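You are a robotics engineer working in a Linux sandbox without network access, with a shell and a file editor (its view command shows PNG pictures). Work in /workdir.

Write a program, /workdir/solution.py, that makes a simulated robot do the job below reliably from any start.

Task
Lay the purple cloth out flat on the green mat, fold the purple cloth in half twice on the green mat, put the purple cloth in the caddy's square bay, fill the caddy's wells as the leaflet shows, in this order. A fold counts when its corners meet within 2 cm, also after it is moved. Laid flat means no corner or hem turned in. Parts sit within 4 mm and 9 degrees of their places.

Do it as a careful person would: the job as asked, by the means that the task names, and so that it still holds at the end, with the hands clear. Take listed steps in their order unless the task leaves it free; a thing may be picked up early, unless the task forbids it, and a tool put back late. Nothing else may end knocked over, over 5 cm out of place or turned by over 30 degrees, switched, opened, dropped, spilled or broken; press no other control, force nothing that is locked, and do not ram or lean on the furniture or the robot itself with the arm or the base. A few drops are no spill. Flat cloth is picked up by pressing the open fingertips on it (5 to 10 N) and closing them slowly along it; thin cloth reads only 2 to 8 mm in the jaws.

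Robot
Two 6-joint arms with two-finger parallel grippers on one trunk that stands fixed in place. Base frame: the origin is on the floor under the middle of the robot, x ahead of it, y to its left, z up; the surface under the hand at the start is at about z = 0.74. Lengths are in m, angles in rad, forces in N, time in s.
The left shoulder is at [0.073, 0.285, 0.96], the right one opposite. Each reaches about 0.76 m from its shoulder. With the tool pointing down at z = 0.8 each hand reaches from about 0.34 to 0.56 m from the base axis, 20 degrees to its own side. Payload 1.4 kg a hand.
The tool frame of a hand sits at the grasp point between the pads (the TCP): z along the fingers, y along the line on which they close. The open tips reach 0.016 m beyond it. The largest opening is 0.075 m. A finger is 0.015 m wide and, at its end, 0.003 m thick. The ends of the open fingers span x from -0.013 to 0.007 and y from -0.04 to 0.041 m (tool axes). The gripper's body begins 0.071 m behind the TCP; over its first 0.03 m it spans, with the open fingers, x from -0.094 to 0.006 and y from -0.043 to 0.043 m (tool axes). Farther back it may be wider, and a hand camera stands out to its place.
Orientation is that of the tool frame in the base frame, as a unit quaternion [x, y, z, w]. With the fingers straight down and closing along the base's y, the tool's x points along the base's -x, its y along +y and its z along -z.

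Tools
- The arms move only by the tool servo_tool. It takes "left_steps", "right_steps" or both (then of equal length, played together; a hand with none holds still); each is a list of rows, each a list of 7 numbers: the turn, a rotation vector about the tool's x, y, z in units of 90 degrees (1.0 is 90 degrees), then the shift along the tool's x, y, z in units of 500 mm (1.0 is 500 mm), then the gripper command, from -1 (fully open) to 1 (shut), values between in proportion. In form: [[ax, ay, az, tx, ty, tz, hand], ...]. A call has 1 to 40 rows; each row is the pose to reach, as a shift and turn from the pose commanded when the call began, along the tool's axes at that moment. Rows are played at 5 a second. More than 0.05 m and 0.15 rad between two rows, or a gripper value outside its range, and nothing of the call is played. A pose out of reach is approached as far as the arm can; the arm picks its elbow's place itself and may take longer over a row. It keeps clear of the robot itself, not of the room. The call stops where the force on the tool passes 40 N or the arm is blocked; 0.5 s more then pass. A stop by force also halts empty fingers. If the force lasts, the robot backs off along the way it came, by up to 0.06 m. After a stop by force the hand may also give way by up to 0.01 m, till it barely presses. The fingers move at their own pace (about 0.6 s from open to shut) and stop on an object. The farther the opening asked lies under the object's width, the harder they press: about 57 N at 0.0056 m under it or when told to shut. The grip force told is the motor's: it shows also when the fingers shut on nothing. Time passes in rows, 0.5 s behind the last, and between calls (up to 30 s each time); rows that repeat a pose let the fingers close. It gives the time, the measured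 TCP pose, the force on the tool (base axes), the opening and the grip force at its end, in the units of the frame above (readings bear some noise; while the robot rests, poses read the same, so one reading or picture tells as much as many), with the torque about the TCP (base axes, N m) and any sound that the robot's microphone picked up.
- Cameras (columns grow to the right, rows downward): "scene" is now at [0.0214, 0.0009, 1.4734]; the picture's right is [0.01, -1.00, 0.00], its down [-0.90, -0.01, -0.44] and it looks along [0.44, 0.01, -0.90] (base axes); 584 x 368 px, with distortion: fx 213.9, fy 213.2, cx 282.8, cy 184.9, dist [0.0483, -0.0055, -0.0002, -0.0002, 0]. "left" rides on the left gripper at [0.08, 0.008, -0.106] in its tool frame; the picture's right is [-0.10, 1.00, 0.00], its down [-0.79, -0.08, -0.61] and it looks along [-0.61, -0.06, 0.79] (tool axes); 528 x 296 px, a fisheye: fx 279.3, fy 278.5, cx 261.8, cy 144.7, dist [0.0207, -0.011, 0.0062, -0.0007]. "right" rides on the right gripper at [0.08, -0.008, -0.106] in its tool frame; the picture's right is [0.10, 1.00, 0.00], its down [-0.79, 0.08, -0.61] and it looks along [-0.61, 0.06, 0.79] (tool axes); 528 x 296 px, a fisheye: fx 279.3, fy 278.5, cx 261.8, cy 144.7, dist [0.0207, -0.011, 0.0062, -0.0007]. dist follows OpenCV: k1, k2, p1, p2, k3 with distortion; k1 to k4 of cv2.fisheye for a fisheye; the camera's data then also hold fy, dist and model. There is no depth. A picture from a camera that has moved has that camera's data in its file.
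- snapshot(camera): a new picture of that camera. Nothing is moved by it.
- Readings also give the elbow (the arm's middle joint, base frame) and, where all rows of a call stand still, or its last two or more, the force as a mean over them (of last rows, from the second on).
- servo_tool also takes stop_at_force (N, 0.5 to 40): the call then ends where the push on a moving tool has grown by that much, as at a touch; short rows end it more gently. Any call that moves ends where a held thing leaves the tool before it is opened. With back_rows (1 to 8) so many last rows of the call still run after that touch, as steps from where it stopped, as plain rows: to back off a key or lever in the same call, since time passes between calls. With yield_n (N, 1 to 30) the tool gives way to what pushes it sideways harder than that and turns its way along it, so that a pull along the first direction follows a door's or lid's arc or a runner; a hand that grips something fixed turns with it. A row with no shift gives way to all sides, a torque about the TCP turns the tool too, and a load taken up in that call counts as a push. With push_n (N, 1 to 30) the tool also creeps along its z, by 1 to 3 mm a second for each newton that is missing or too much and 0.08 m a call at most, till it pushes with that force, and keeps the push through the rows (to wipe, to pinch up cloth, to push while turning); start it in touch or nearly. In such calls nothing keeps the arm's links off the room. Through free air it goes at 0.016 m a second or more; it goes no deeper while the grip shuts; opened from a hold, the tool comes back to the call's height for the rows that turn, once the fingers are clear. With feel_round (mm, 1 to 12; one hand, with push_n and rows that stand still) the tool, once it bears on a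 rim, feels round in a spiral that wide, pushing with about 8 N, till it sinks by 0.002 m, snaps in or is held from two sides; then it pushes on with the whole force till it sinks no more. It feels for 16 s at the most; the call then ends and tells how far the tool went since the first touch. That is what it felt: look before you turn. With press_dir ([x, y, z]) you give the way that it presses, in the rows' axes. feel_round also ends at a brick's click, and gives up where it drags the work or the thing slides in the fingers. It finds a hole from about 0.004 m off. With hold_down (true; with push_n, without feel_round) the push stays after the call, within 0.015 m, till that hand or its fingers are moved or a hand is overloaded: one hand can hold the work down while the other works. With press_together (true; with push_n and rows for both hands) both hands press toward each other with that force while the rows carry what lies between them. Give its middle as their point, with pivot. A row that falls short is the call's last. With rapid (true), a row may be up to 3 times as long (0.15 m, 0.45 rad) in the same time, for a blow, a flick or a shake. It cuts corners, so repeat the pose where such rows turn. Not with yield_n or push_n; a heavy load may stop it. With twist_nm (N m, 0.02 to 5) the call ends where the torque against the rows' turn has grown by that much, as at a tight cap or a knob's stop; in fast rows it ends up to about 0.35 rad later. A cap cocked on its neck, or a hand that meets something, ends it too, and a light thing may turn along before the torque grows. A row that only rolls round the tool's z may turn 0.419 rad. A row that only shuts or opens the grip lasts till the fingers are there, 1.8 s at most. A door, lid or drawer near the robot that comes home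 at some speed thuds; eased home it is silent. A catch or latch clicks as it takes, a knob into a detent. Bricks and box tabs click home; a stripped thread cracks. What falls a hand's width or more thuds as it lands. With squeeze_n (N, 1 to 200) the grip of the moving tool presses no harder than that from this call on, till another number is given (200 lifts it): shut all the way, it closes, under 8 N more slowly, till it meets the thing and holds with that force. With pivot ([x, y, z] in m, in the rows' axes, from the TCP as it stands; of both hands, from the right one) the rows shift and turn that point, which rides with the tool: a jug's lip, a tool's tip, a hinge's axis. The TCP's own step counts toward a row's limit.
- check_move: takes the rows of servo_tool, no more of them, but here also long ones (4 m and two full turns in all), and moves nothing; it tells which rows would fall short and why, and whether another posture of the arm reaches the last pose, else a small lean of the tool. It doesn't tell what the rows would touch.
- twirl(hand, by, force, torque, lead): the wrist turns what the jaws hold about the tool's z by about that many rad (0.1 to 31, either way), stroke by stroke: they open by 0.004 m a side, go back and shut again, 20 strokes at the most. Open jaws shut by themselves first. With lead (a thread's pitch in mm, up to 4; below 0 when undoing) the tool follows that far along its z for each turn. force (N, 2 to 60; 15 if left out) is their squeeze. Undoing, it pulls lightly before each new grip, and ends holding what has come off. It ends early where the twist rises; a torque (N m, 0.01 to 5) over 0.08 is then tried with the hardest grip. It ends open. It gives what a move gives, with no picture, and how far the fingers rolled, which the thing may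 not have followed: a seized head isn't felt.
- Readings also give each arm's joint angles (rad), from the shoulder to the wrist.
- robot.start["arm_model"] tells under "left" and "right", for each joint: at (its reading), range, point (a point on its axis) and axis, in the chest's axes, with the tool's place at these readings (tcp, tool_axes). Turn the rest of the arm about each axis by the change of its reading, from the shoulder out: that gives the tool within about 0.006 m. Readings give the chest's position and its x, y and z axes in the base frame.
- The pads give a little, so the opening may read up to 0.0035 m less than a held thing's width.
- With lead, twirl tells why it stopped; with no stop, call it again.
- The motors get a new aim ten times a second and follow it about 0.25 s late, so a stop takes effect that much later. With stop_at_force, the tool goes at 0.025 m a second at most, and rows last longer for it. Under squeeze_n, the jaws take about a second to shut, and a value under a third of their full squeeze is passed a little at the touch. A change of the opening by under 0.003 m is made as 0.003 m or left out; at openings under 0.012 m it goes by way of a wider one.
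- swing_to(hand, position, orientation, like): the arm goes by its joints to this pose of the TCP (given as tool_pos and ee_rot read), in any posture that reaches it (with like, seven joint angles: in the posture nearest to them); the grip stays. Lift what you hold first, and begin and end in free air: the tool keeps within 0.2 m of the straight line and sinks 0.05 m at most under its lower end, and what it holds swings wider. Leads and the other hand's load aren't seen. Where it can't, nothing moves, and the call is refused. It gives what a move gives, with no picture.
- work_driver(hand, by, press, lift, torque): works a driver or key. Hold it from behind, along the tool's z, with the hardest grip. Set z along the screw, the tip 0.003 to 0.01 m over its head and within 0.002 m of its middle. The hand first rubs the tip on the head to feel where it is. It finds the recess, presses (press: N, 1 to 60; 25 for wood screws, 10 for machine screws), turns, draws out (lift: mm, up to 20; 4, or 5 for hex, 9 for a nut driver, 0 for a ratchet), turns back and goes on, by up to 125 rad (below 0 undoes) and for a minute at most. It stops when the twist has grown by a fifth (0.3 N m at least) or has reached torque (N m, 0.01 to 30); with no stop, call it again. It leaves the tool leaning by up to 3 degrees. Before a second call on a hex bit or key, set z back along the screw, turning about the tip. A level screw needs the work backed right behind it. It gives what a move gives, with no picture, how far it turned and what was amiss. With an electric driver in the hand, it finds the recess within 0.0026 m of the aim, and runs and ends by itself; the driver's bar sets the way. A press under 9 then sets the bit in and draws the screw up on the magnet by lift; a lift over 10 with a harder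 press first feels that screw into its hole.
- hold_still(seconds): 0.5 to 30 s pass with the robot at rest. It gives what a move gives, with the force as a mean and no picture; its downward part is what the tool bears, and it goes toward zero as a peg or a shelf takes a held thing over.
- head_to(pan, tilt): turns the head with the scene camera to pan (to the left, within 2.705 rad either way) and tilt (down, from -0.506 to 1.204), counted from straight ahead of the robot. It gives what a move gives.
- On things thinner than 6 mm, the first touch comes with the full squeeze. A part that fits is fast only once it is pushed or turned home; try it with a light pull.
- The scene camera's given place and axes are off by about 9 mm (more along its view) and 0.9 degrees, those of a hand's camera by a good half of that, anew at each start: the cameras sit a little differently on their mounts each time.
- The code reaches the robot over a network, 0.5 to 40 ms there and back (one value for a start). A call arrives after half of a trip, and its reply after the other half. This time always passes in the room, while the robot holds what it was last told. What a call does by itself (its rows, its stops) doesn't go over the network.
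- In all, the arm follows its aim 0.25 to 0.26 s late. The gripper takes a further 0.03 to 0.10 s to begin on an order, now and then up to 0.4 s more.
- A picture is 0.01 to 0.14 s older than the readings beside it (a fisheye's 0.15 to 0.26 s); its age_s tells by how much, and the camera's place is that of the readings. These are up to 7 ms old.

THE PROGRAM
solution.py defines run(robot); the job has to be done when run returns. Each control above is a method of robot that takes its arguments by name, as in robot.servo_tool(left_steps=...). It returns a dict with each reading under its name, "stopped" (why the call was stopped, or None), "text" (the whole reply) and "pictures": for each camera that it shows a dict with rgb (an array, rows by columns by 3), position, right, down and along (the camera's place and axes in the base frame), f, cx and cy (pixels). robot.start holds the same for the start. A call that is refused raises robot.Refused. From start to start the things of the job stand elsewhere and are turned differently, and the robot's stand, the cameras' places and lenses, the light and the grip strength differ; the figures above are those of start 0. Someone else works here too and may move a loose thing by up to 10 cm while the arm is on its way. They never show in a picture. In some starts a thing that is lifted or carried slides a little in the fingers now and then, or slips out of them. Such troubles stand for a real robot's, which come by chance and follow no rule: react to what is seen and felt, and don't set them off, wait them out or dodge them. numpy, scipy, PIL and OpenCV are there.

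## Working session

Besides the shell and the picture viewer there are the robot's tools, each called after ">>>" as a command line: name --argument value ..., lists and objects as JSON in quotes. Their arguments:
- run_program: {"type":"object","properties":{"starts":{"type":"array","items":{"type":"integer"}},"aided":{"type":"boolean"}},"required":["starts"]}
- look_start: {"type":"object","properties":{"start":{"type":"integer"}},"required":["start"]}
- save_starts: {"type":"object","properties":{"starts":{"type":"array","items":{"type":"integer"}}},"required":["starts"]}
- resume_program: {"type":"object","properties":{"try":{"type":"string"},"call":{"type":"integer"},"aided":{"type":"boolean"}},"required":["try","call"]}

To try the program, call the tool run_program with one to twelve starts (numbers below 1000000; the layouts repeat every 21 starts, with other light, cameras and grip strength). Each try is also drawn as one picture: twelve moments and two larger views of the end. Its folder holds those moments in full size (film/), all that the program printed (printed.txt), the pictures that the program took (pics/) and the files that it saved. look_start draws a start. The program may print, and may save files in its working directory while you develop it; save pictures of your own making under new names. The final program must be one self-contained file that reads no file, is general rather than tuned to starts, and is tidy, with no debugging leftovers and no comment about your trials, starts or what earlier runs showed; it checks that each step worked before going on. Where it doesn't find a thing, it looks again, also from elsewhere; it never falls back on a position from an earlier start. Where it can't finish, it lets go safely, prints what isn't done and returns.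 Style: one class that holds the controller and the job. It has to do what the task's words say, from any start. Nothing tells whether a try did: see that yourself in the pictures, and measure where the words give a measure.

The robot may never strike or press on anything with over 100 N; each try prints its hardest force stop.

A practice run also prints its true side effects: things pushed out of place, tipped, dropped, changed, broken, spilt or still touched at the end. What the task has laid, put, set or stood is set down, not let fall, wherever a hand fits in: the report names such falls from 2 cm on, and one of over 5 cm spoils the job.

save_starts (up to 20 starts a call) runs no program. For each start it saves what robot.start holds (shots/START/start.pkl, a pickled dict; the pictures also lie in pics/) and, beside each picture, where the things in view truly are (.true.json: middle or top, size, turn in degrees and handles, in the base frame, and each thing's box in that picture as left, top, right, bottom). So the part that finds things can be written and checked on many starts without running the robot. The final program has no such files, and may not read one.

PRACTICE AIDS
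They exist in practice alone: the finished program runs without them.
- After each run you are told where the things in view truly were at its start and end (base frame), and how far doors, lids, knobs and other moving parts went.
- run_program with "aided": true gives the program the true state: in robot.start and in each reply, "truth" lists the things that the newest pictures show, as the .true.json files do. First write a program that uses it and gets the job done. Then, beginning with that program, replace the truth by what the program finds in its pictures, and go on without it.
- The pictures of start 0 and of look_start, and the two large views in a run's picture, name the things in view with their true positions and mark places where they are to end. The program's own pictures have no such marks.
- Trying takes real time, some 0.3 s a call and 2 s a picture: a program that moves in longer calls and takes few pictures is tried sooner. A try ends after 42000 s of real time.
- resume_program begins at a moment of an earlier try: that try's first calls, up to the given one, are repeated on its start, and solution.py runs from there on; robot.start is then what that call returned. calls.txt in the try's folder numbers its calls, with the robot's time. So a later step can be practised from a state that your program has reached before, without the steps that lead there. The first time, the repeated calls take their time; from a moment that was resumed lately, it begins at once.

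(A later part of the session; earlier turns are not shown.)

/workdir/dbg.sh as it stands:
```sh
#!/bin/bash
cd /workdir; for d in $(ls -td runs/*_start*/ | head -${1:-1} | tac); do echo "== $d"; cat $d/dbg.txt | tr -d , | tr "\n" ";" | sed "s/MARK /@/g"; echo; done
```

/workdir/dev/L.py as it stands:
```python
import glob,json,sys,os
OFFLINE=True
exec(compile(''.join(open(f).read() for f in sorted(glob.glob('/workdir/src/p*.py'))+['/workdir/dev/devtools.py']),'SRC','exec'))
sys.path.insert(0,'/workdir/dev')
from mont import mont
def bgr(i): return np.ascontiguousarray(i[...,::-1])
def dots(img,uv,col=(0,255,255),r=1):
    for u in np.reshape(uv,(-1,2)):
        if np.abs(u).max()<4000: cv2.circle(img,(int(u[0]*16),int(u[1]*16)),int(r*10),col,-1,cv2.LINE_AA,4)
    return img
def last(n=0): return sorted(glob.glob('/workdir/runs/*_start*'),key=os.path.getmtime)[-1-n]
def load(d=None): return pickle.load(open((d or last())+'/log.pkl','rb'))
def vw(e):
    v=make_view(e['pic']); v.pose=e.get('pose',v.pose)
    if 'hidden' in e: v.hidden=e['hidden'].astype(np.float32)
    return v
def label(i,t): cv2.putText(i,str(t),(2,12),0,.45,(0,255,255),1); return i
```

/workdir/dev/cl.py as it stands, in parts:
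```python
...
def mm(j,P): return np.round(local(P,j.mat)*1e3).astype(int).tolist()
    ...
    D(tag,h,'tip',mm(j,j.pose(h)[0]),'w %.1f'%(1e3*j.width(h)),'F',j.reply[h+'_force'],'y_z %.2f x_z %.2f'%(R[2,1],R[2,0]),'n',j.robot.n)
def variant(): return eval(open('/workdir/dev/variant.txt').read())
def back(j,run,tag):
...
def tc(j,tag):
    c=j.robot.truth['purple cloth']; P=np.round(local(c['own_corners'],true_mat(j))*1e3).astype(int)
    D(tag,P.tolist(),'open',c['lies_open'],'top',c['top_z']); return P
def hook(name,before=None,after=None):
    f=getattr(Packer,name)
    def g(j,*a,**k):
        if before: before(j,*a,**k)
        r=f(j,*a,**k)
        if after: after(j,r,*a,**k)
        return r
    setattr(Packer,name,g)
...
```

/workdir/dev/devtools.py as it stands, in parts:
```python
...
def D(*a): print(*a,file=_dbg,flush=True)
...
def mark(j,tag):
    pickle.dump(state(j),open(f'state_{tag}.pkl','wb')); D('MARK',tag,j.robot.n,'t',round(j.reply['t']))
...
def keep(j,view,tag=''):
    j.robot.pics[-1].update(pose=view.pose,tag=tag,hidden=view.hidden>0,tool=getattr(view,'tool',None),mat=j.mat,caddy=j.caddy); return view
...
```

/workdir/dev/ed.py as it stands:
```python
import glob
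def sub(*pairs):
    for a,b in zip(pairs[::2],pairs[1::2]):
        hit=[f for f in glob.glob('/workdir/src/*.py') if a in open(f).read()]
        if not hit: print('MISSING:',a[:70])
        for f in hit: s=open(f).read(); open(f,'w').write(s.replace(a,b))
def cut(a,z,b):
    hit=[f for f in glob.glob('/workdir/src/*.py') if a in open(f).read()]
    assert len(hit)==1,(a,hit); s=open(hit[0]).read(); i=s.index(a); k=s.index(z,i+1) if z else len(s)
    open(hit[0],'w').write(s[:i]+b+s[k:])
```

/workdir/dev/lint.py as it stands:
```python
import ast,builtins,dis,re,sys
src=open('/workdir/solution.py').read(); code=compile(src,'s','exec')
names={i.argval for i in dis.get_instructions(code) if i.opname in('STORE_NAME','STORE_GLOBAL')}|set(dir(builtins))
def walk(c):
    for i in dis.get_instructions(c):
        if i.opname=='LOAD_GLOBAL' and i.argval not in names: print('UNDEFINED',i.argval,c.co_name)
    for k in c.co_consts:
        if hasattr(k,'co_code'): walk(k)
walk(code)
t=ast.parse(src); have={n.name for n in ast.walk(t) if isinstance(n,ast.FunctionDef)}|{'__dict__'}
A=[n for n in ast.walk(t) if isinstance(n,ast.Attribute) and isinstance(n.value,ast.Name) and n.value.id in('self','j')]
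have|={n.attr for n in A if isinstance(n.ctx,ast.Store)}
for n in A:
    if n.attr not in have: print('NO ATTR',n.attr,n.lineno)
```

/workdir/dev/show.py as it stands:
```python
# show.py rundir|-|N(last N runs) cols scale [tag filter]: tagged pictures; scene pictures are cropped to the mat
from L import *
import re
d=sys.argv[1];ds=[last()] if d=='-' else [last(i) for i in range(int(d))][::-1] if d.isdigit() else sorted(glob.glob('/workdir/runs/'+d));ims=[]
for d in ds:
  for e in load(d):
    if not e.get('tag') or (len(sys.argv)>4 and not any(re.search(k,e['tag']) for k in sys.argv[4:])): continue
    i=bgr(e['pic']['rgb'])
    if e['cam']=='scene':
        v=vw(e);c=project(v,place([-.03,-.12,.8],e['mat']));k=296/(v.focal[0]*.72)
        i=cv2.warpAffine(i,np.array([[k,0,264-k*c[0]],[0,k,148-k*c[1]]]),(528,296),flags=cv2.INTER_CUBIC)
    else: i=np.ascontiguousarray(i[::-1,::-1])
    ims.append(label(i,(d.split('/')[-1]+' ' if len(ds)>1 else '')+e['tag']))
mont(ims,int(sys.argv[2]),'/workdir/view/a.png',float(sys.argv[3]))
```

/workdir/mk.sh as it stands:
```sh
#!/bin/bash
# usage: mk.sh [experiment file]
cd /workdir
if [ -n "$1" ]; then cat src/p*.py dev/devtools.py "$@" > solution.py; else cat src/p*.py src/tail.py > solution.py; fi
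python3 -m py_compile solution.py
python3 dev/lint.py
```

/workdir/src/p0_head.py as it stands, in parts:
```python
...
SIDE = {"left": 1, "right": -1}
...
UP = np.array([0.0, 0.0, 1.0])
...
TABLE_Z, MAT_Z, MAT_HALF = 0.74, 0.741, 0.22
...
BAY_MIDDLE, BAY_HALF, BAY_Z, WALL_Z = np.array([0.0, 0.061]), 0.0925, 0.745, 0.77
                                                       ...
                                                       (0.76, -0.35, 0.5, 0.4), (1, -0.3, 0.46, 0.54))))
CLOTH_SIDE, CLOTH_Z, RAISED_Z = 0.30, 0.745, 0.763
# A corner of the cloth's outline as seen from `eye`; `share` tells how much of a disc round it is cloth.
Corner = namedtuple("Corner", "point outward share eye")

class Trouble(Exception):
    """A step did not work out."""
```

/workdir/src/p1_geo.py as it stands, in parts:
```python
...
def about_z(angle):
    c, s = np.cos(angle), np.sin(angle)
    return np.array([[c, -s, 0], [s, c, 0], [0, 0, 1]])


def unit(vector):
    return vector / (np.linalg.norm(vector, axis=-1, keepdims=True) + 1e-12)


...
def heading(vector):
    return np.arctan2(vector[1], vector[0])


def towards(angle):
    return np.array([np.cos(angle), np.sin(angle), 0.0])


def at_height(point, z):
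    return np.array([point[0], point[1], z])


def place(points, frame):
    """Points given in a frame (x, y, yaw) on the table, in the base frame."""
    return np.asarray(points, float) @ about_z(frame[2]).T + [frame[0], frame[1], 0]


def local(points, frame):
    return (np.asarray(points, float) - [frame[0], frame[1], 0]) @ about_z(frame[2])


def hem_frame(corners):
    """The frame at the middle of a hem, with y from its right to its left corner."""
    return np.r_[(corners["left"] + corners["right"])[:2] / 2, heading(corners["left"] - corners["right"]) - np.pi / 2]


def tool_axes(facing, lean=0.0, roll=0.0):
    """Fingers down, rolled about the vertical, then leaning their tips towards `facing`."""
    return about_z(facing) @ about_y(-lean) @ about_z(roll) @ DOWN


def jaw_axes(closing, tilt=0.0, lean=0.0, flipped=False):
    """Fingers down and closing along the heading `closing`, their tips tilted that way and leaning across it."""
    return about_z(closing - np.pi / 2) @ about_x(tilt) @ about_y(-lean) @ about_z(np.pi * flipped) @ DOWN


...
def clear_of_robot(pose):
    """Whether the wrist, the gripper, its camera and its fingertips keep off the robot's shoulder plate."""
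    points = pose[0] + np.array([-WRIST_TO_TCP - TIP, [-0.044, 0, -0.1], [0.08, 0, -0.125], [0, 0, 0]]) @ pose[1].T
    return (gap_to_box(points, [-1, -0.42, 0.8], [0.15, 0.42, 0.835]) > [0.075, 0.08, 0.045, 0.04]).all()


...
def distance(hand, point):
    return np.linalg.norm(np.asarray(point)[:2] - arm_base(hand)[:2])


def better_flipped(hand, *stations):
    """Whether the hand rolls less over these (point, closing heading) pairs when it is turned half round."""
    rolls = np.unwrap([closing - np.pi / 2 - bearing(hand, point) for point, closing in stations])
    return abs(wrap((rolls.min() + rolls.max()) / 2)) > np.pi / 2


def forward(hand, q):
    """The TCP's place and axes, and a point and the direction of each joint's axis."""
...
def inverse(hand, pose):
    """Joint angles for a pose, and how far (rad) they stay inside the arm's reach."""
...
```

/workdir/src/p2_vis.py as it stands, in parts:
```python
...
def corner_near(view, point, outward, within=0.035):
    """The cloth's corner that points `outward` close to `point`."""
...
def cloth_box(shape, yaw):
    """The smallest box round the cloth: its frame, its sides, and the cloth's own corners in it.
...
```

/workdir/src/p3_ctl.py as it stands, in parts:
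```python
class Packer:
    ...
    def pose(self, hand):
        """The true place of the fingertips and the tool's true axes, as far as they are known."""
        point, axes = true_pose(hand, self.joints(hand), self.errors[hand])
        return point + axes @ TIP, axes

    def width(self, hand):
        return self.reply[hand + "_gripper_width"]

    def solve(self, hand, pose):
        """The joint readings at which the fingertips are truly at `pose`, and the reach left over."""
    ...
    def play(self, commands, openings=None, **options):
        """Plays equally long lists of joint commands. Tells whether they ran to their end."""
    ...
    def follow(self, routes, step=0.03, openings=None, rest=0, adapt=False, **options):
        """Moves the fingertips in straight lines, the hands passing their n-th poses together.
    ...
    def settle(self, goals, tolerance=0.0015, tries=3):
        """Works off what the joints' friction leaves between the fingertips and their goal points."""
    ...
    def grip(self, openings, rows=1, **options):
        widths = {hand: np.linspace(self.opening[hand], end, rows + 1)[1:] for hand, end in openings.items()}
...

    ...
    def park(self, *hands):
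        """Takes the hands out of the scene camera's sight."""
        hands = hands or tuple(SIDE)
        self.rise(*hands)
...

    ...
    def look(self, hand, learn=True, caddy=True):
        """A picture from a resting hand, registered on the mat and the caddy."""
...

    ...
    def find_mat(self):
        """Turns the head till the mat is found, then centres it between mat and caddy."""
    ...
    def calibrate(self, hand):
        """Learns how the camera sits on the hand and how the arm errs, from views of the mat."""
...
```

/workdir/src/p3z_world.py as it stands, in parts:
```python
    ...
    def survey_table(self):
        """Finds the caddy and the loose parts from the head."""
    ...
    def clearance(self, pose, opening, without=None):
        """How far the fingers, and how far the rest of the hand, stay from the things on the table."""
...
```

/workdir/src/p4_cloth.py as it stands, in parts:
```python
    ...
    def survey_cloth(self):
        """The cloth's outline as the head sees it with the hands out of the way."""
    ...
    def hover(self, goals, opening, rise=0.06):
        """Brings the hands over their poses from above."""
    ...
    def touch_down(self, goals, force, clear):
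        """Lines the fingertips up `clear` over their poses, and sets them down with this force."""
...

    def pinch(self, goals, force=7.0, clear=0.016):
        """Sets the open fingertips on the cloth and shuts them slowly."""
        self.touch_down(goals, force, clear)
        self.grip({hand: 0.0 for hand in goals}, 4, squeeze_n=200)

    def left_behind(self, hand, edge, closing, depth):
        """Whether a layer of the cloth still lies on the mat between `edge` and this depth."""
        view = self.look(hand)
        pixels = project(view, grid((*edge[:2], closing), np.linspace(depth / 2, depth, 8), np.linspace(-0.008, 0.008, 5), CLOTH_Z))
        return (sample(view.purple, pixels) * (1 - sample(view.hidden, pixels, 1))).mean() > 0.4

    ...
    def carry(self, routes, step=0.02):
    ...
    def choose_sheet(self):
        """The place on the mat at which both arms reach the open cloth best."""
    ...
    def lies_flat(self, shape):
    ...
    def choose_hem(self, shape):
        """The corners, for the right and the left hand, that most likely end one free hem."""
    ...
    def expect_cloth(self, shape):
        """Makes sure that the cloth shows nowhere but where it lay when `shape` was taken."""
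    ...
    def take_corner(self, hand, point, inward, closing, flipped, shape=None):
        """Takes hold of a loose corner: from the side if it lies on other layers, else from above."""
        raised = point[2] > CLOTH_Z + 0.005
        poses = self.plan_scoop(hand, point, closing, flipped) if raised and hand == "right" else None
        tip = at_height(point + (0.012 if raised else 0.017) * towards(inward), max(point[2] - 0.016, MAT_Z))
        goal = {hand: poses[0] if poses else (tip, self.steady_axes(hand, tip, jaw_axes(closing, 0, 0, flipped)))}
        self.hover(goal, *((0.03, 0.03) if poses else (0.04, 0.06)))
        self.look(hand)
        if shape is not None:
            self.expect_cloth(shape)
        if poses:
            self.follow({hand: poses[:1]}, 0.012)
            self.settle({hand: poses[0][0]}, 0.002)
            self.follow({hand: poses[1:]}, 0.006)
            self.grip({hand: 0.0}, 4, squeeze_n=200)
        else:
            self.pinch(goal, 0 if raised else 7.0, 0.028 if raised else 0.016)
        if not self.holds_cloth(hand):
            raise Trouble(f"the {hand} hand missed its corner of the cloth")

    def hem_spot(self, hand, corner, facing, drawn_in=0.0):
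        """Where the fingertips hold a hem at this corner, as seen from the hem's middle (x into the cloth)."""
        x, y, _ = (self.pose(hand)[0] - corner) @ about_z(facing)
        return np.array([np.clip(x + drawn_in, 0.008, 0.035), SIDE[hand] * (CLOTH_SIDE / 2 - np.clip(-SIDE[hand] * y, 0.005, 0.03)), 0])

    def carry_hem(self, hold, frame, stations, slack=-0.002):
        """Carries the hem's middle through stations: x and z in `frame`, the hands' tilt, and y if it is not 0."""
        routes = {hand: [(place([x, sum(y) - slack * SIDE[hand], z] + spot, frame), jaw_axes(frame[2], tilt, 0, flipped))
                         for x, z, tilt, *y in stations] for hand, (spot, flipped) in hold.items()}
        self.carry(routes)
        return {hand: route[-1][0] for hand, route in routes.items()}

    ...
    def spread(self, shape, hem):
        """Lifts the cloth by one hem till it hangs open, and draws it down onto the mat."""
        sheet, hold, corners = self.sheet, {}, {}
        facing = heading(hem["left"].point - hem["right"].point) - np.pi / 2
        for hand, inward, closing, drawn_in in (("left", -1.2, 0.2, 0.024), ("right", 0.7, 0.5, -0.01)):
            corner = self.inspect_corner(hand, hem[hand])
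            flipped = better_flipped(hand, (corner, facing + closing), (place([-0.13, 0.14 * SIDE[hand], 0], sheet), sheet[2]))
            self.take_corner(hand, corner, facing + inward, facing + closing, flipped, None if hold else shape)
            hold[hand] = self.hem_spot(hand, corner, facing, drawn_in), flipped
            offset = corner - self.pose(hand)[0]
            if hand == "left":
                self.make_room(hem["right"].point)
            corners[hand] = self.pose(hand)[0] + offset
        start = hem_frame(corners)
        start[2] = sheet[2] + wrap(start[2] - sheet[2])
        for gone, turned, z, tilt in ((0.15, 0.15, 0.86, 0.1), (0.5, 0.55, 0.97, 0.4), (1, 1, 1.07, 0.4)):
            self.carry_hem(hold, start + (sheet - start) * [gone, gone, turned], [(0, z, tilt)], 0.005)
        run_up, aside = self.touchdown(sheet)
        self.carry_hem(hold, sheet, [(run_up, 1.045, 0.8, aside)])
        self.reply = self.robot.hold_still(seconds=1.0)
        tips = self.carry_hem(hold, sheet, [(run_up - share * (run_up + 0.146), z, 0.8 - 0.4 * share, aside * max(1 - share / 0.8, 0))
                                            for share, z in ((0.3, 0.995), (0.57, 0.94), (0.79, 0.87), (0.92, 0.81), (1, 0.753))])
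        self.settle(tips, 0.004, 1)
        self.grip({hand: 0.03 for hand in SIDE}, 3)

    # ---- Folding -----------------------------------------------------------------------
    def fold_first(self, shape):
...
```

View /workdir/view/a.png

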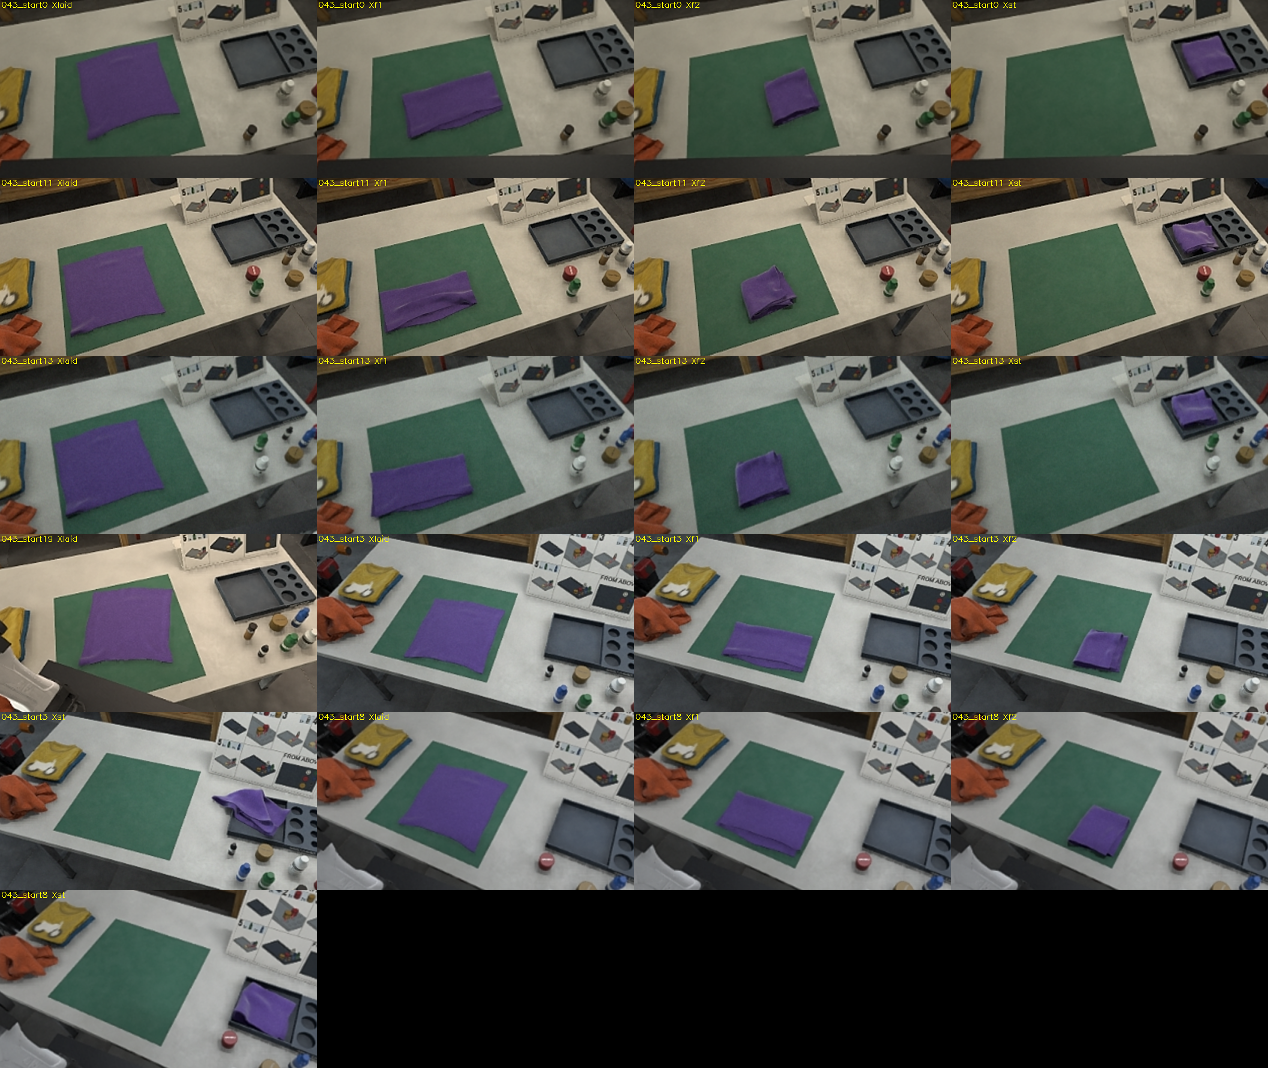

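```bash
cd /workdir; cp src/p4_cloth.py dev/old_p4_cloth.txt; cat > /tmp/x.py <<'E'
import sys; sys.path.insert(0,'/workdir/dev')
from ed import *
cut('    # ---- Folding ---',None,'''    # ---- Folding and stowing -----------------------------------------------------------
    def fold_first(self, shape):
        """Lifts the near hem, lays the hanging cloth down from its other hem and brings the hems together."""
        sheet, _, seen = cloth_box(shape, self.mat[2])
        corners = {"right": seen[0], "left": seen[1]}
        outward = {hand: towards(sheet[2] + side * 0.75 * np.pi) for hand, side in SIDE.items()}
        flips = {hand: better_flipped(hand, (corners[hand], sheet[2])) for hand in SIDE}

        def bites():
            return {hand: self.plan_bite(hand, place([0, -0.013 * side, 0], (*corners[hand][:2], sheet[2])),
                                         sheet[2], 0.023, 0.0, flips[hand]) for hand, side in SIDE.items()}

        self.hover(bites(), 0.023 + OUTSIDE)
        corners = {hand: corner_near(self.look(hand), corners[hand], outward[hand]).point for hand in SIDE}
        pinned = self.bite(bites(), sheet[2])
        hold = {hand: (hem_spot(hand, pinned[hand] - corners[hand], sheet[2]), flips[hand]) for hand in SIDE}
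        near = next(x for x in np.arange(-0.19, 0.2, 0.01) if place([[x, -0.15, 0], [x, 0.15, 0]], self.sheet)[:, 0].min() > 0.18)
        frame = np.r_[place([near, 0, 0], self.sheet)[:2], self.sheet[2]]
        self.carry_hem(hold, hem_frame(corners), [(0, 0.8, 0.3)], 0.003)
        self.carry_hem(hold, frame, [(0.11, 1.055, 0.3), (0, 1.05, 0.3)])
        self.reply = self.robot.hold_still(seconds=1.0)
        self.carry_hem(hold, frame, [(0.115, 0.995, 0.2), (0.225, 0.94, 0.2), (0.235, 0.895, 0.2), (0.15, 0.86, 0.3)])
        hem = hem_frame({hand: corner_near(self.look(hand), place([0.08, 0.15 * side, CLOTH_Z], frame), outward[hand], 0.07).point
                         for hand, side in SIDE.items()})
        # The second fold will push the inner layer out at the right, so it is laid a little to the left.
        hem[:2] = place([0, 0.01, 0], hem)[:2]
        self.settle(self.carry_hem(hold, hem, [(0.04, 0.835, 0.4), (0.008, 0.79, 0.4), (0, 0.756, 0.4)]), 0.002, 2)
        self.grip({hand: 0.025 for hand in SIDE}, 2)

    def fold_second(self, shape):
        """Takes both layers at the strip's right end and lays them over onto its left end."""
        hand, (strip, _, seen) = "left", cloth_box(shape, self.mat[2])
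        closing = strip[2] + np.pi / 2
        flipped = better_flipped(hand, ((seen[0] + seen[3]) / 2, closing), ((seen[1] + seen[2]) / 2, closing))
        ends = []
        for corner, side in ((seen[1], 1), (seen[0], -1)):
            self.hover({hand: (corner + 0.04 * towards(strip[2]), jaw_axes(closing, 0, 0, flipped))}, 0.034 + OUTSIDE, 0.08)
            ends.append(corner_near(self.look(hand), at_height(corner, 0.747), towards(strip[2] + side * 0.75 * np.pi)).point)
        way = unit(ends[0] - ends[1])
        closing, edge = heading(way), ends[1] + 0.066 * np.cross(way, UP)
        start = self.bite({hand: self.plan_bite(hand, edge, closing, 0.034, 0.1, flipped)}, closing)[hand]
        span = (ends[0] - ends[1] - 2 * ((start - edge) @ way) * way) - 0.004 * way
        route = [(start + share * span + height * UP, jaw_axes(closing, tilt, 0, flipped)) for share, height, tilt in
                 ((0, 0.008, 0.1), (0.08, 0.07, 0), (0.31, 0.125, 0), (0.55, 0.148, 0),
                  (0.81, 0.115, -0.2), (0.96, 0.06, -0.2), (1, 0.022, -0.2))]
        self.lift_layers(hand, route[:3], edge, closing, 0.024)
        self.carry({hand: route[3:]})
        self.settle({hand: route[-1][0]}, 0.002, 2)
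        self.grip({hand: 0.03}, 3)

    def lift_layers(self, hand, route, edge, closing, depth):
        """Lifts the pinched layers along `route`, and lays them back if one of them stays on the mat."""
        self.carry({hand: route[1:]})
        if self.left_behind(hand, edge, closing, depth):
            self.carry({hand: route[-2::-1]})
            self.grip({hand: 0.03}, 3)
            raise Trouble("the fingers missed a layer of the cloth")

    def stow(self, shape):
        """Draws the folded cloth by its closed edge into the bay, or first to where the right hand reaches it."""
        stack, size, _ = cloth_box(shape, self.mat[2])
        edge, closing = place([0, -size[1] / 2, 0.755], stack), stack[2] + np.pi / 2
        hand = "right" if distance("right", edge) < 0.63 else "left"
        bay = np.r_[place(at_height(BAY_MIDDLE, 0), self.caddy)[:2], self.caddy[2]]
        stations = ([(-0.06, 0.27, 0.78, 0), (-0.07, 0.215, 0.762, 0)] if hand == "left" else
                    [(0.005, 0.25, 0.79, 0.5), (0, 0.16, 0.825, 0.5), (0, 0.04, 0.825, 0.6), (0, -0.04, 0.785, 0.6), (0, -0.048, 0.765, 0.5)])
        flipped = better_flipped(hand, (edge, closing), (place(stations[-1][:3], bay), bay[2] + np.pi / 2))
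        self.hover({hand: self.plan_bite(hand, edge, closing, 0.036, 0.2, flipped)}, 0.036 + OUTSIDE, 0.08)
        self.look(hand)
        self.expect_cloth(shape)
        self.bite({hand: self.plan_bite(hand, edge, closing, 0.036, 0.2, flipped)}, closing)
        tip, axes = self.pose(hand)
        route = [(tip + 0.025 * UP, axes)]
        route += [(place([x, min(y, local(tip, bay)[1]), z], bay), jaw_axes(bay[2] + np.pi / 2, tilt, 0, flipped))
                  for x, y, z, tilt in stations]
        self.carry({hand: route}, 0.015)
        self.settle({hand: route[-1][0]}, 0.003, 1)
        self.grip({hand: 0.04}, 3)
''')
cut('    def hem_spot(','    def carry_hem(','')
sub('def tool_axes(','''def hem_spot(hand, offset, facing):
    """The spot that lies at `offset` from a hem's corner, as seen from the hem's middle (x into the cloth)."""
    x, y, _ = offset @ about_z(facing)
    return np.array([x, y + SIDE[hand] * CLOTH_SIDE / 2, 0])


def tool_axes(''',
'''            hold[hand] = self.hem_spot(hand, corner, facing, drawn_in), flipped
            offset = corner - self.pose(hand)[0]
''','''            offset = self.pose(hand)[0] - corner
            hold[hand] = hem_spot(hand, offset + drawn_in * towards(facing), facing), flipped
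''','corners[hand] = self.pose(hand)[0] + offset','corners[hand] = self.pose(hand)[0] - offset',
'slack=-0.002','slack=-0.001',
'CLOTH_SIDE, CLOTH_Z, RAISED_Z = 0.30, 0.745, 0.763','''CLOTH_SIDE, CLOTH_Z, RAISED_Z = 0.30, 0.745, 0.763
# In a bite at the cloth's edge, the outer fingertip comes down this far beside it.
OUTSIDE = 0.011''',
'            self.pinch(goal, 0 if raised else 7.0, 0.028 if raised else 0.016)\n','            self.touch_down(goal, 0 if raised else 7.0, 0.028 if raised else 0.016)\n        self.grip({hand: 0.0}, 4, squeeze_n=200)\n',
'''            self.follow({hand: poses[1:]}, 0.006)
            self.grip({hand: 0.0}, 4, squeeze_n=200)
''','''            self.follow({hand: poses[1:]}, 0.006)
''')
cut('    def pinch(','    def left_behind(','''    def plan_bite(self, hand, edge, closing, depth, tilt, flipped):
        """The pose with one fingertip beside the cloth's edge and the other this deep on it, leaning only sideways."""
        options = product(np.arange(-0.8, 0.81, 0.05), (0, 0.15, -0.15, 0.3, -0.3))
        for lean, swivel in sorted(options, key=lambda option: abs(option[0]) + 1.5 * abs(option[1])):
            axes = jaw_axes(closing + swivel, tilt, lean, flipped)
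            inner = at_height(edge + depth * towards(closing), MAT_Z + 0.005 * abs(axes[2, 0]) + tilt * (depth + OUTSIDE) / 2)
            tip = inner - (depth + OUTSIDE) / 2 * towards(closing + swivel)
            if (clear_of_robot((tip, axes)) and min(self.solve(hand, (point, axes))[1] for point in (tip, inner - 0.01 * UP)) > 0.1
                    and self.clearance((tip, axes), depth + OUTSIDE)[1] > 0.003):
                return tip, axes
        raise Trouble(f"the {hand} hand cannot reach the cloth's edge")

    def bite(self, goals, closing):
        """Pins the cloth with the inner fingertips and slowly brings the outer ones up to them. Gives the pinned spots."""
        self.touch_down(goals, 7.0, 0.018)
        shares, commands, pinned = np.r_[np.linspace(0, 1, 8)[1:], 1], {}, {}
        for hand in goals:
            tip, axes = self.pose(hand)
            slide = self.width(hand) / 2 * axes[:, 1] * np.sign(axes[:, 1] @ towards(closing))
            pinned[hand] = tip + slide
            point, axes, _ = forward(hand, self.command[hand])
            commands[hand] = [inverse(hand, (point + share * slide * [1, 1, 0], axes))[0] for share in shares]
        if not self.play(commands, {hand: self.opening[hand] * (1 - shares) for hand in goals}, squeeze_n=200):
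            self.grip({hand: 0.0 for hand in goals})
        return pinned

''')
E
python3 /tmp/x.py; cat > dev/e25.py <<'E'
hook('grip',before=lambda j,o,*a,**k: [(keep(j,j.look(h,False),'Xheld'),D('w%.1f'%(1e3*j.width(h)),mm(j,j.pose(h)[0]))) for h in o if o[h]>0])
hook('bite',after=lambda j,r,*a: D('pin',[mm(j,p) for p in r.values()]))
def experiment(j):
    j.park(); j.find_mat()
    for h in SIDE: j.calibrate(h); j.park(h)
    j.survey_table(); j.sheet=j.choose_sheet()
    s=j.survey_cloth(); mark(j,'cal'); j.spread(s,j.choose_hem(s))
    s=j.survey_cloth(); keep(j,s.view,'Xlaid'); tc(j,'laid %d'%j.lies_flat(s)); mark(j,'laid')
    j.fold_first(s); s=j.survey_cloth(); keep(j,s.view,'Xf1'); tc(j,'fold1'); mark(j,'fold1')
    j.fold_second(s); s=j.survey_cloth(); keep(j,s.view,'Xf2'); tc(j,'fold2'); mark(j,'fold2')
    for i in range(2):
        if local(s.middle,j.mat)[1]>-.38: j.stow(s)
        s=j.survey_cloth(); keep(j,s.view,'Xst'); tc(j,'stow')
E
./mk.sh dev/cl.py dev/e25.py
```

```text
(no output)
```

>>> run_program --starts '[11,19,3,8]' --aided true

```text
start 11: the program ran to its end; ended at 202 s after 127 calls; force stops 0; side effects: none; picture: runs/044_start11/film.png
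truly, at the start (base frame, m): purple cloth middle [0.531, -0.209, 0.749], its own corners [[0.628, -0.255, 0.762], [0.349, -0.187, 0.766], [0.405, -0.189, 0.748], [0.693, -0.155, 0.743]], 43% lying open; green mat top [0.549, 0.085, 0.741], turned -83.0 degrees; caddy's square bay top [0.633, -0.387, 0.745], turned -83.0 degrees; wax tin middle [0.412, -0.489, 0.76], turned 68.0 degrees; chrome paste tin middle [0.462, -0.358, 0.76], turned -9.0 degrees; alloy polish bottle middle [0.499, -0.573, 0.782], turned 27.0 degrees; touch-up paint bottle middle [0.444, -0.639, 0.77], turned 32.0 degrees; visor spray bottle middle [0.435, -0.583, 0.785], turned -165.0 degrees; saddle soap bottle middle [0.396, -0.343, 0.78], turned -105.0 degrees; spoke brush middle [0.495, -0.501, 0.777], turned 171.0 degrees
truly, at the end (base frame, m): purple cloth middle [0.463, 0.126, 0.748], its own corners [[0.432, -0.024, 0.751], [0.372, 0.268, 0.753], [0.364, 0.252, 0.745], [0.431, -0.039, 0.744]], 52% lying open; green mat top [0.549, 0.085, 0.741], turned -83.0 degrees; caddy's square bay top [0.633, -0.387, 0.745], turned -83.0 degrees; wax tin middle [0.412, -0.489, 0.76], turned 68.0 degrees; chrome paste tin middle [0.462, -0.358, 0.76], turned -9.0 degrees; alloy polish bottle middle [0.499, -0.573, 0.782], turned 27.0 degrees; touch-up paint bottle middle [0.444, -0.639, 0.77], turned 32.0 degrees; visor spray bottle middle [0.435, -0.583, 0.785], turned -165.0 degrees; saddle soap bottle middle [0.396, -0.343, 0.78], turned -105.0 degrees; spoke brush middle [0.495, -0.501, 0.777], turned 171.0 degrees

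start 19: the program ran to its end; ended at 148 s after 94 calls; force stops 0; side effects: none; picture: runs/044_start19/film.png
truly, at the start (base frame, m): purple cloth middle [0.477, 0.059, 0.749], its own corners [[0.584, 0.065, 0.762], [0.306, -0.009, 0.766], [0.357, 0.016, 0.748], [0.594, 0.184, 0.743]], 43% lying open; green mat top [0.352, 0.326, 0.741], turned -55.0 degrees; caddy's square bay top [0.651, -0.049, 0.745], turned -55.0 degrees; wax tin middle [0.549, -0.165, 0.76], turned -64.0 degrees; chrome paste tin middle [0.569, -0.356, 0.76], turned 127.0 degrees; alloy polish bottle middle [0.506, -0.255, 0.782], turned -2.0 degrees; touch-up paint bottle middle [0.423, -0.13, 0.77], turned 67.0 degrees; visor spray bottle middle [0.578, -0.227, 0.785], turned 84.0 degrees; saddle soap bottle middle [0.474, -0.201, 0.78], turned 53.0 degrees; spoke brush middle [0.474, -0.079, 0.777], turned 132.0 degrees
truly, at the end (base frame, m): purple cloth middle [0.391, 0.321, 0.745], its own corners [[0.307, 0.127, 0.744], [0.193, 0.398, 0.747], [0.468, 0.505, 0.744], [0.577, 0.225, 0.744]], 97% lying open; green mat top [0.352, 0.326, 0.741], turned -55.0 degrees; orange t-shirt middle [0.011, 0.561, 0.778], its own corners (two of the hem, then the upper outer ends) [[-0.048, 0.518, 0.741], [0.002, 0.57, 0.741], [0.11, 0.514, 0.741], [-0.077, 0.6, 0.741]], the middle of its top edge [0.082, 0.598, 0.747], 19% lying open; folded yellow t-shirt middle [0.196, 0.702, 0.771], turned -54.0 degrees; folded blue t-shirt middle [0.209, 0.702, 0.75], turned -56.0 degrees

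start 3: the program ran to its end; ended at 200 s after 126 calls; force stops 0; side effects: none; picture: runs/044_start3/film.png
truly, at the start (base frame, m): purple cloth middle [0.547, 0.027, 0.749], its own corners [[0.631, -0.041, 0.762], [0.375, 0.091, 0.766], [0.43, 0.075, 0.748], [0.718, 0.041, 0.743]], 43% lying open; green mat top [0.633, 0.309, 0.741], turned -97.0 degrees; caddy's square bay top [0.605, -0.17, 0.745], turned -97.0 degrees; wax tin middle [0.457, -0.186, 0.76], turned -97.0 degrees; chrome paste tin middle [0.376, -0.358, 0.76], turned -109.0 degrees; alloy polish bottle middle [0.419, -0.284, 0.782], turned -168.0 degrees; touch-up paint bottle middle [0.451, -0.083, 0.77], turned -45.0 degrees; visor spray bottle middle [0.367, -0.117, 0.785], turned 2.0 degrees; saddle soap bottle middle [0.354, -0.186, 0.78], turned 33.0 degrees; spoke brush middle [0.329, -0.271, 0.777], turned 82.0 degrees; caddy middle [0.598, -0.231, 0.755], turned -97.0 degrees
truly, at the end (base frame, m): purple cloth middle [0.535, 0.268, 0.748], its own corners [[0.445, 0.137, 0.755], [0.487, 0.423, 0.756], [0.474, 0.414, 0.752], [0.455, 0.115, 0.746]], 53% lying open; green mat top [0.633, 0.309, 0.741], turned -97.0 degrees; caddy's square bay top [0.605, -0.17, 0.745], turned -97.0 degrees; wax tin middle [0.457, -0.186, 0.76], turned -97.0 degrees; chrome paste tin middle [0.376, -0.358, 0.76], turned -109.0 degrees; alloy polish bottle middle [0.419, -0.284, 0.782], turned -168.0 degrees; touch-up paint bottle middle [0.451, -0.083, 0.77], turned -45.0 degrees; visor spray bottle middle [0.367, -0.117, 0.785], turned 2.0 degrees; spoke brush middle [0.329, -0.271, 0.777], turned 82.0 degrees; caddy middle [0.598, -0.231, 0.755], turned -97.0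 degrees

start 8: the program ran to its end; ended at 212 s after 120 calls; force stops 0; side effects: none; picture: runs/044_start8/film.png
truly, at the start (base frame, m): purple cloth middle [0.429, 0.107, 0.749], its own corners [[0.517, 0.046, 0.762], [0.253, 0.159, 0.766], [0.308, 0.148, 0.748], [0.598, 0.133, 0.743]], 43% lying open; green mat top [0.495, 0.394, 0.741], turned -93.0 degrees; caddy's square bay top [0.5, -0.085, 0.745], turned -93.0 degrees; wax tin middle [0.306, -0.125, 0.76], turned 164.0 degrees; chrome paste tin middle [0.352, -0.001, 0.76], turned 111.0 degrees; alloy polish bottle middle [0.244, -0.031, 0.782], turned 36.0 degrees; touch-up paint bottle middle [0.243, -0.194, 0.77], turned -21.0 degrees; visor spray bottle middle [0.348, -0.193, 0.785], turned 21.0 degrees; saddle soap bottle middle [0.261, -0.256, 0.78], turned -136.0 degrees; spoke brush middle [0.338, -0.313, 0.777], turned -81.0 degrees; caddy middle [0.496, -0.146, 0.755], turned -93.0 degrees
truly, at the end (base frame, m): purple cloth middle [0.399, 0.351, 0.748], its own corners [[0.311, 0.217, 0.749], [0.342, 0.503, 0.761], [0.332, 0.497, 0.745], [0.332, 0.199, 0.75]], 53% lying open; caddy's square bay top [0.5, -0.085, 0.745], turned -93.0 degrees; chrome paste tin middle [0.352, -0.001, 0.76], turned 111.0 degrees; saddle soap bottle middle [0.261, -0.256, 0.78], turned -136.0 degrees; spoke brush middle [0.338, -0.313, 0.777], turned -81.0 degrees; orange t-shirt middle [0.373, 0.789, 0.778], its own corners (two of the hem, then the upper outer ends) [[0.299, 0.793, 0.741], [0.371, 0.803, 0.741], [0.421, 0.692, 0.741], [0.327, 0.875, 0.741]], the middle of its top edge [0.451, 0.775, 0.747], 19% lying open; folded yellow t-shirt middle [0.605, 0.787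, 0.771], turned -92.0 degrees; folded blue t-shirt middle [0.615, 0.779, 0.75], turned -94.0 degrees
```

```bash
cd /workdir; ./dbg.sh 4; cd dev; python3 show.py '044*' 4 .7 Xf Xs
```

```text
== runs/044_start19/
@cal 39 t 62;w3.8 [-59 137 755];w2.6 [-122 -134 755];laid 1 [[-153 -135 745] [-89 150 747] [198 80 744] [126 -212 744]] open 0.97 top 0.752;@laid 78 t 128;  ! 80 servo_tool None [('left hand out of reach approached as far as the arm can' "row 4 (row 4: the arm would meet the robot's body; short by 0.006 m and 0.0 rad)")];  ! 85 servo_tool None [('left hand out of reach approached as far as the arm can' "row 1 (row 1: the arm would meet the robot's body; short by 0.014 m and 0.017 rad)")];  ! 86 servo_tool None [('left hand out of reach approached as far as the arm can' "row 1 (row 1: the arm would meet the robot's body; short by 0.024 m and 0.0 rad)")];  ! 87 servo_tool None [('left hand out of reach approached as far as the arm can' "row 1 (row 1: the arm would meet the robot's body; short by 0.013 m and 0.017 rad)")];  ! 88 servo_tool None [('left hand out of reach approached as far as the arm can' "row 1 (row 1: the arm would meet the robot's body; short by 0.008 m and 0.0 rad)")];pin [[-69 132 807] [-129 -127 752]];EXC Trouble('the cloth slipped out of the fingers') ['experiment:1440' 'fold_first:1306' 'carry_hem:1251' 'carry:1129'];@end 90 t 145;
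== runs/044_start11/
@cal 39 t 61;w3.8 [-150 188 750];w2.4 [-156 -89 753];laid 1 [[-174 -98 744] [-173 196 748] [125 207 744] [126 -94 744]] open 1.0 top 0.75;@laid 79 t 136;pin [[-151 182 743] [-151 -85 740]];w2.4 [-143 190 755];w3.0 [-111 -86 755];fold1 [[-129 -95 751] [-155 202 753] [-165 187 745] [-131 -110 744]] open 0.52 top 0.775;@fold1 114 t 188;EXC Trouble('a corner of the cloth is not where it was expected') ['experiment:1441' 'fold_second:1325' 'corner_near:556'];@end 123 t 199;
== runs/044_start3/
@cal 39 t 61;w4.3 [-168 91 752];w2.2 [-175 -185 753];laid 1 [[-195 -193 749] [-198 96 749] [95 97 744] [104 -202 744]] open 0.98 top 0.749;@laid 78 t 136;pin [[-173 84 743] [-171 -178 746]];w2.2 [-149 81 756];w3.6 [-132 -185 757];fold1 [[-166 -193 755] [-159 96 756] [-171 85 752] [-153 -214 746]] open 0.53 top 0.764;@fold1 113 t 186;EXC Trouble('a corner of the cloth is not where it was expected') ['experiment:1441' 'fold_second:1325' 'corner_near:556'];@end 122 t 197;
== runs/044_start8/
@cal 39 t 61;w4.2 [-165 93 754];w2.0 [-174 -191 751];laid 1 [[-180 -187 744] [-194 92 752] [103 124 744] [120 -176 744]] open 0.98 top 0.761;@laid 76 t 150;pin [[-172 83 744] [-157 -173 743]];w1.3 [-148 91 754];w4.3 [-133 -179 755];fold1 [[-175 -186 749] [-158 101 761] [-168 94 745] [-153 -203 750]] open 0.53 top 0.761;@fold1 112 t 204;EXC Trouble('a corner of the cloth is not where it was expected') ['experiment:1441' 'fold_second:1325' 'corner_near:556'];@end 116 t 209;
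```

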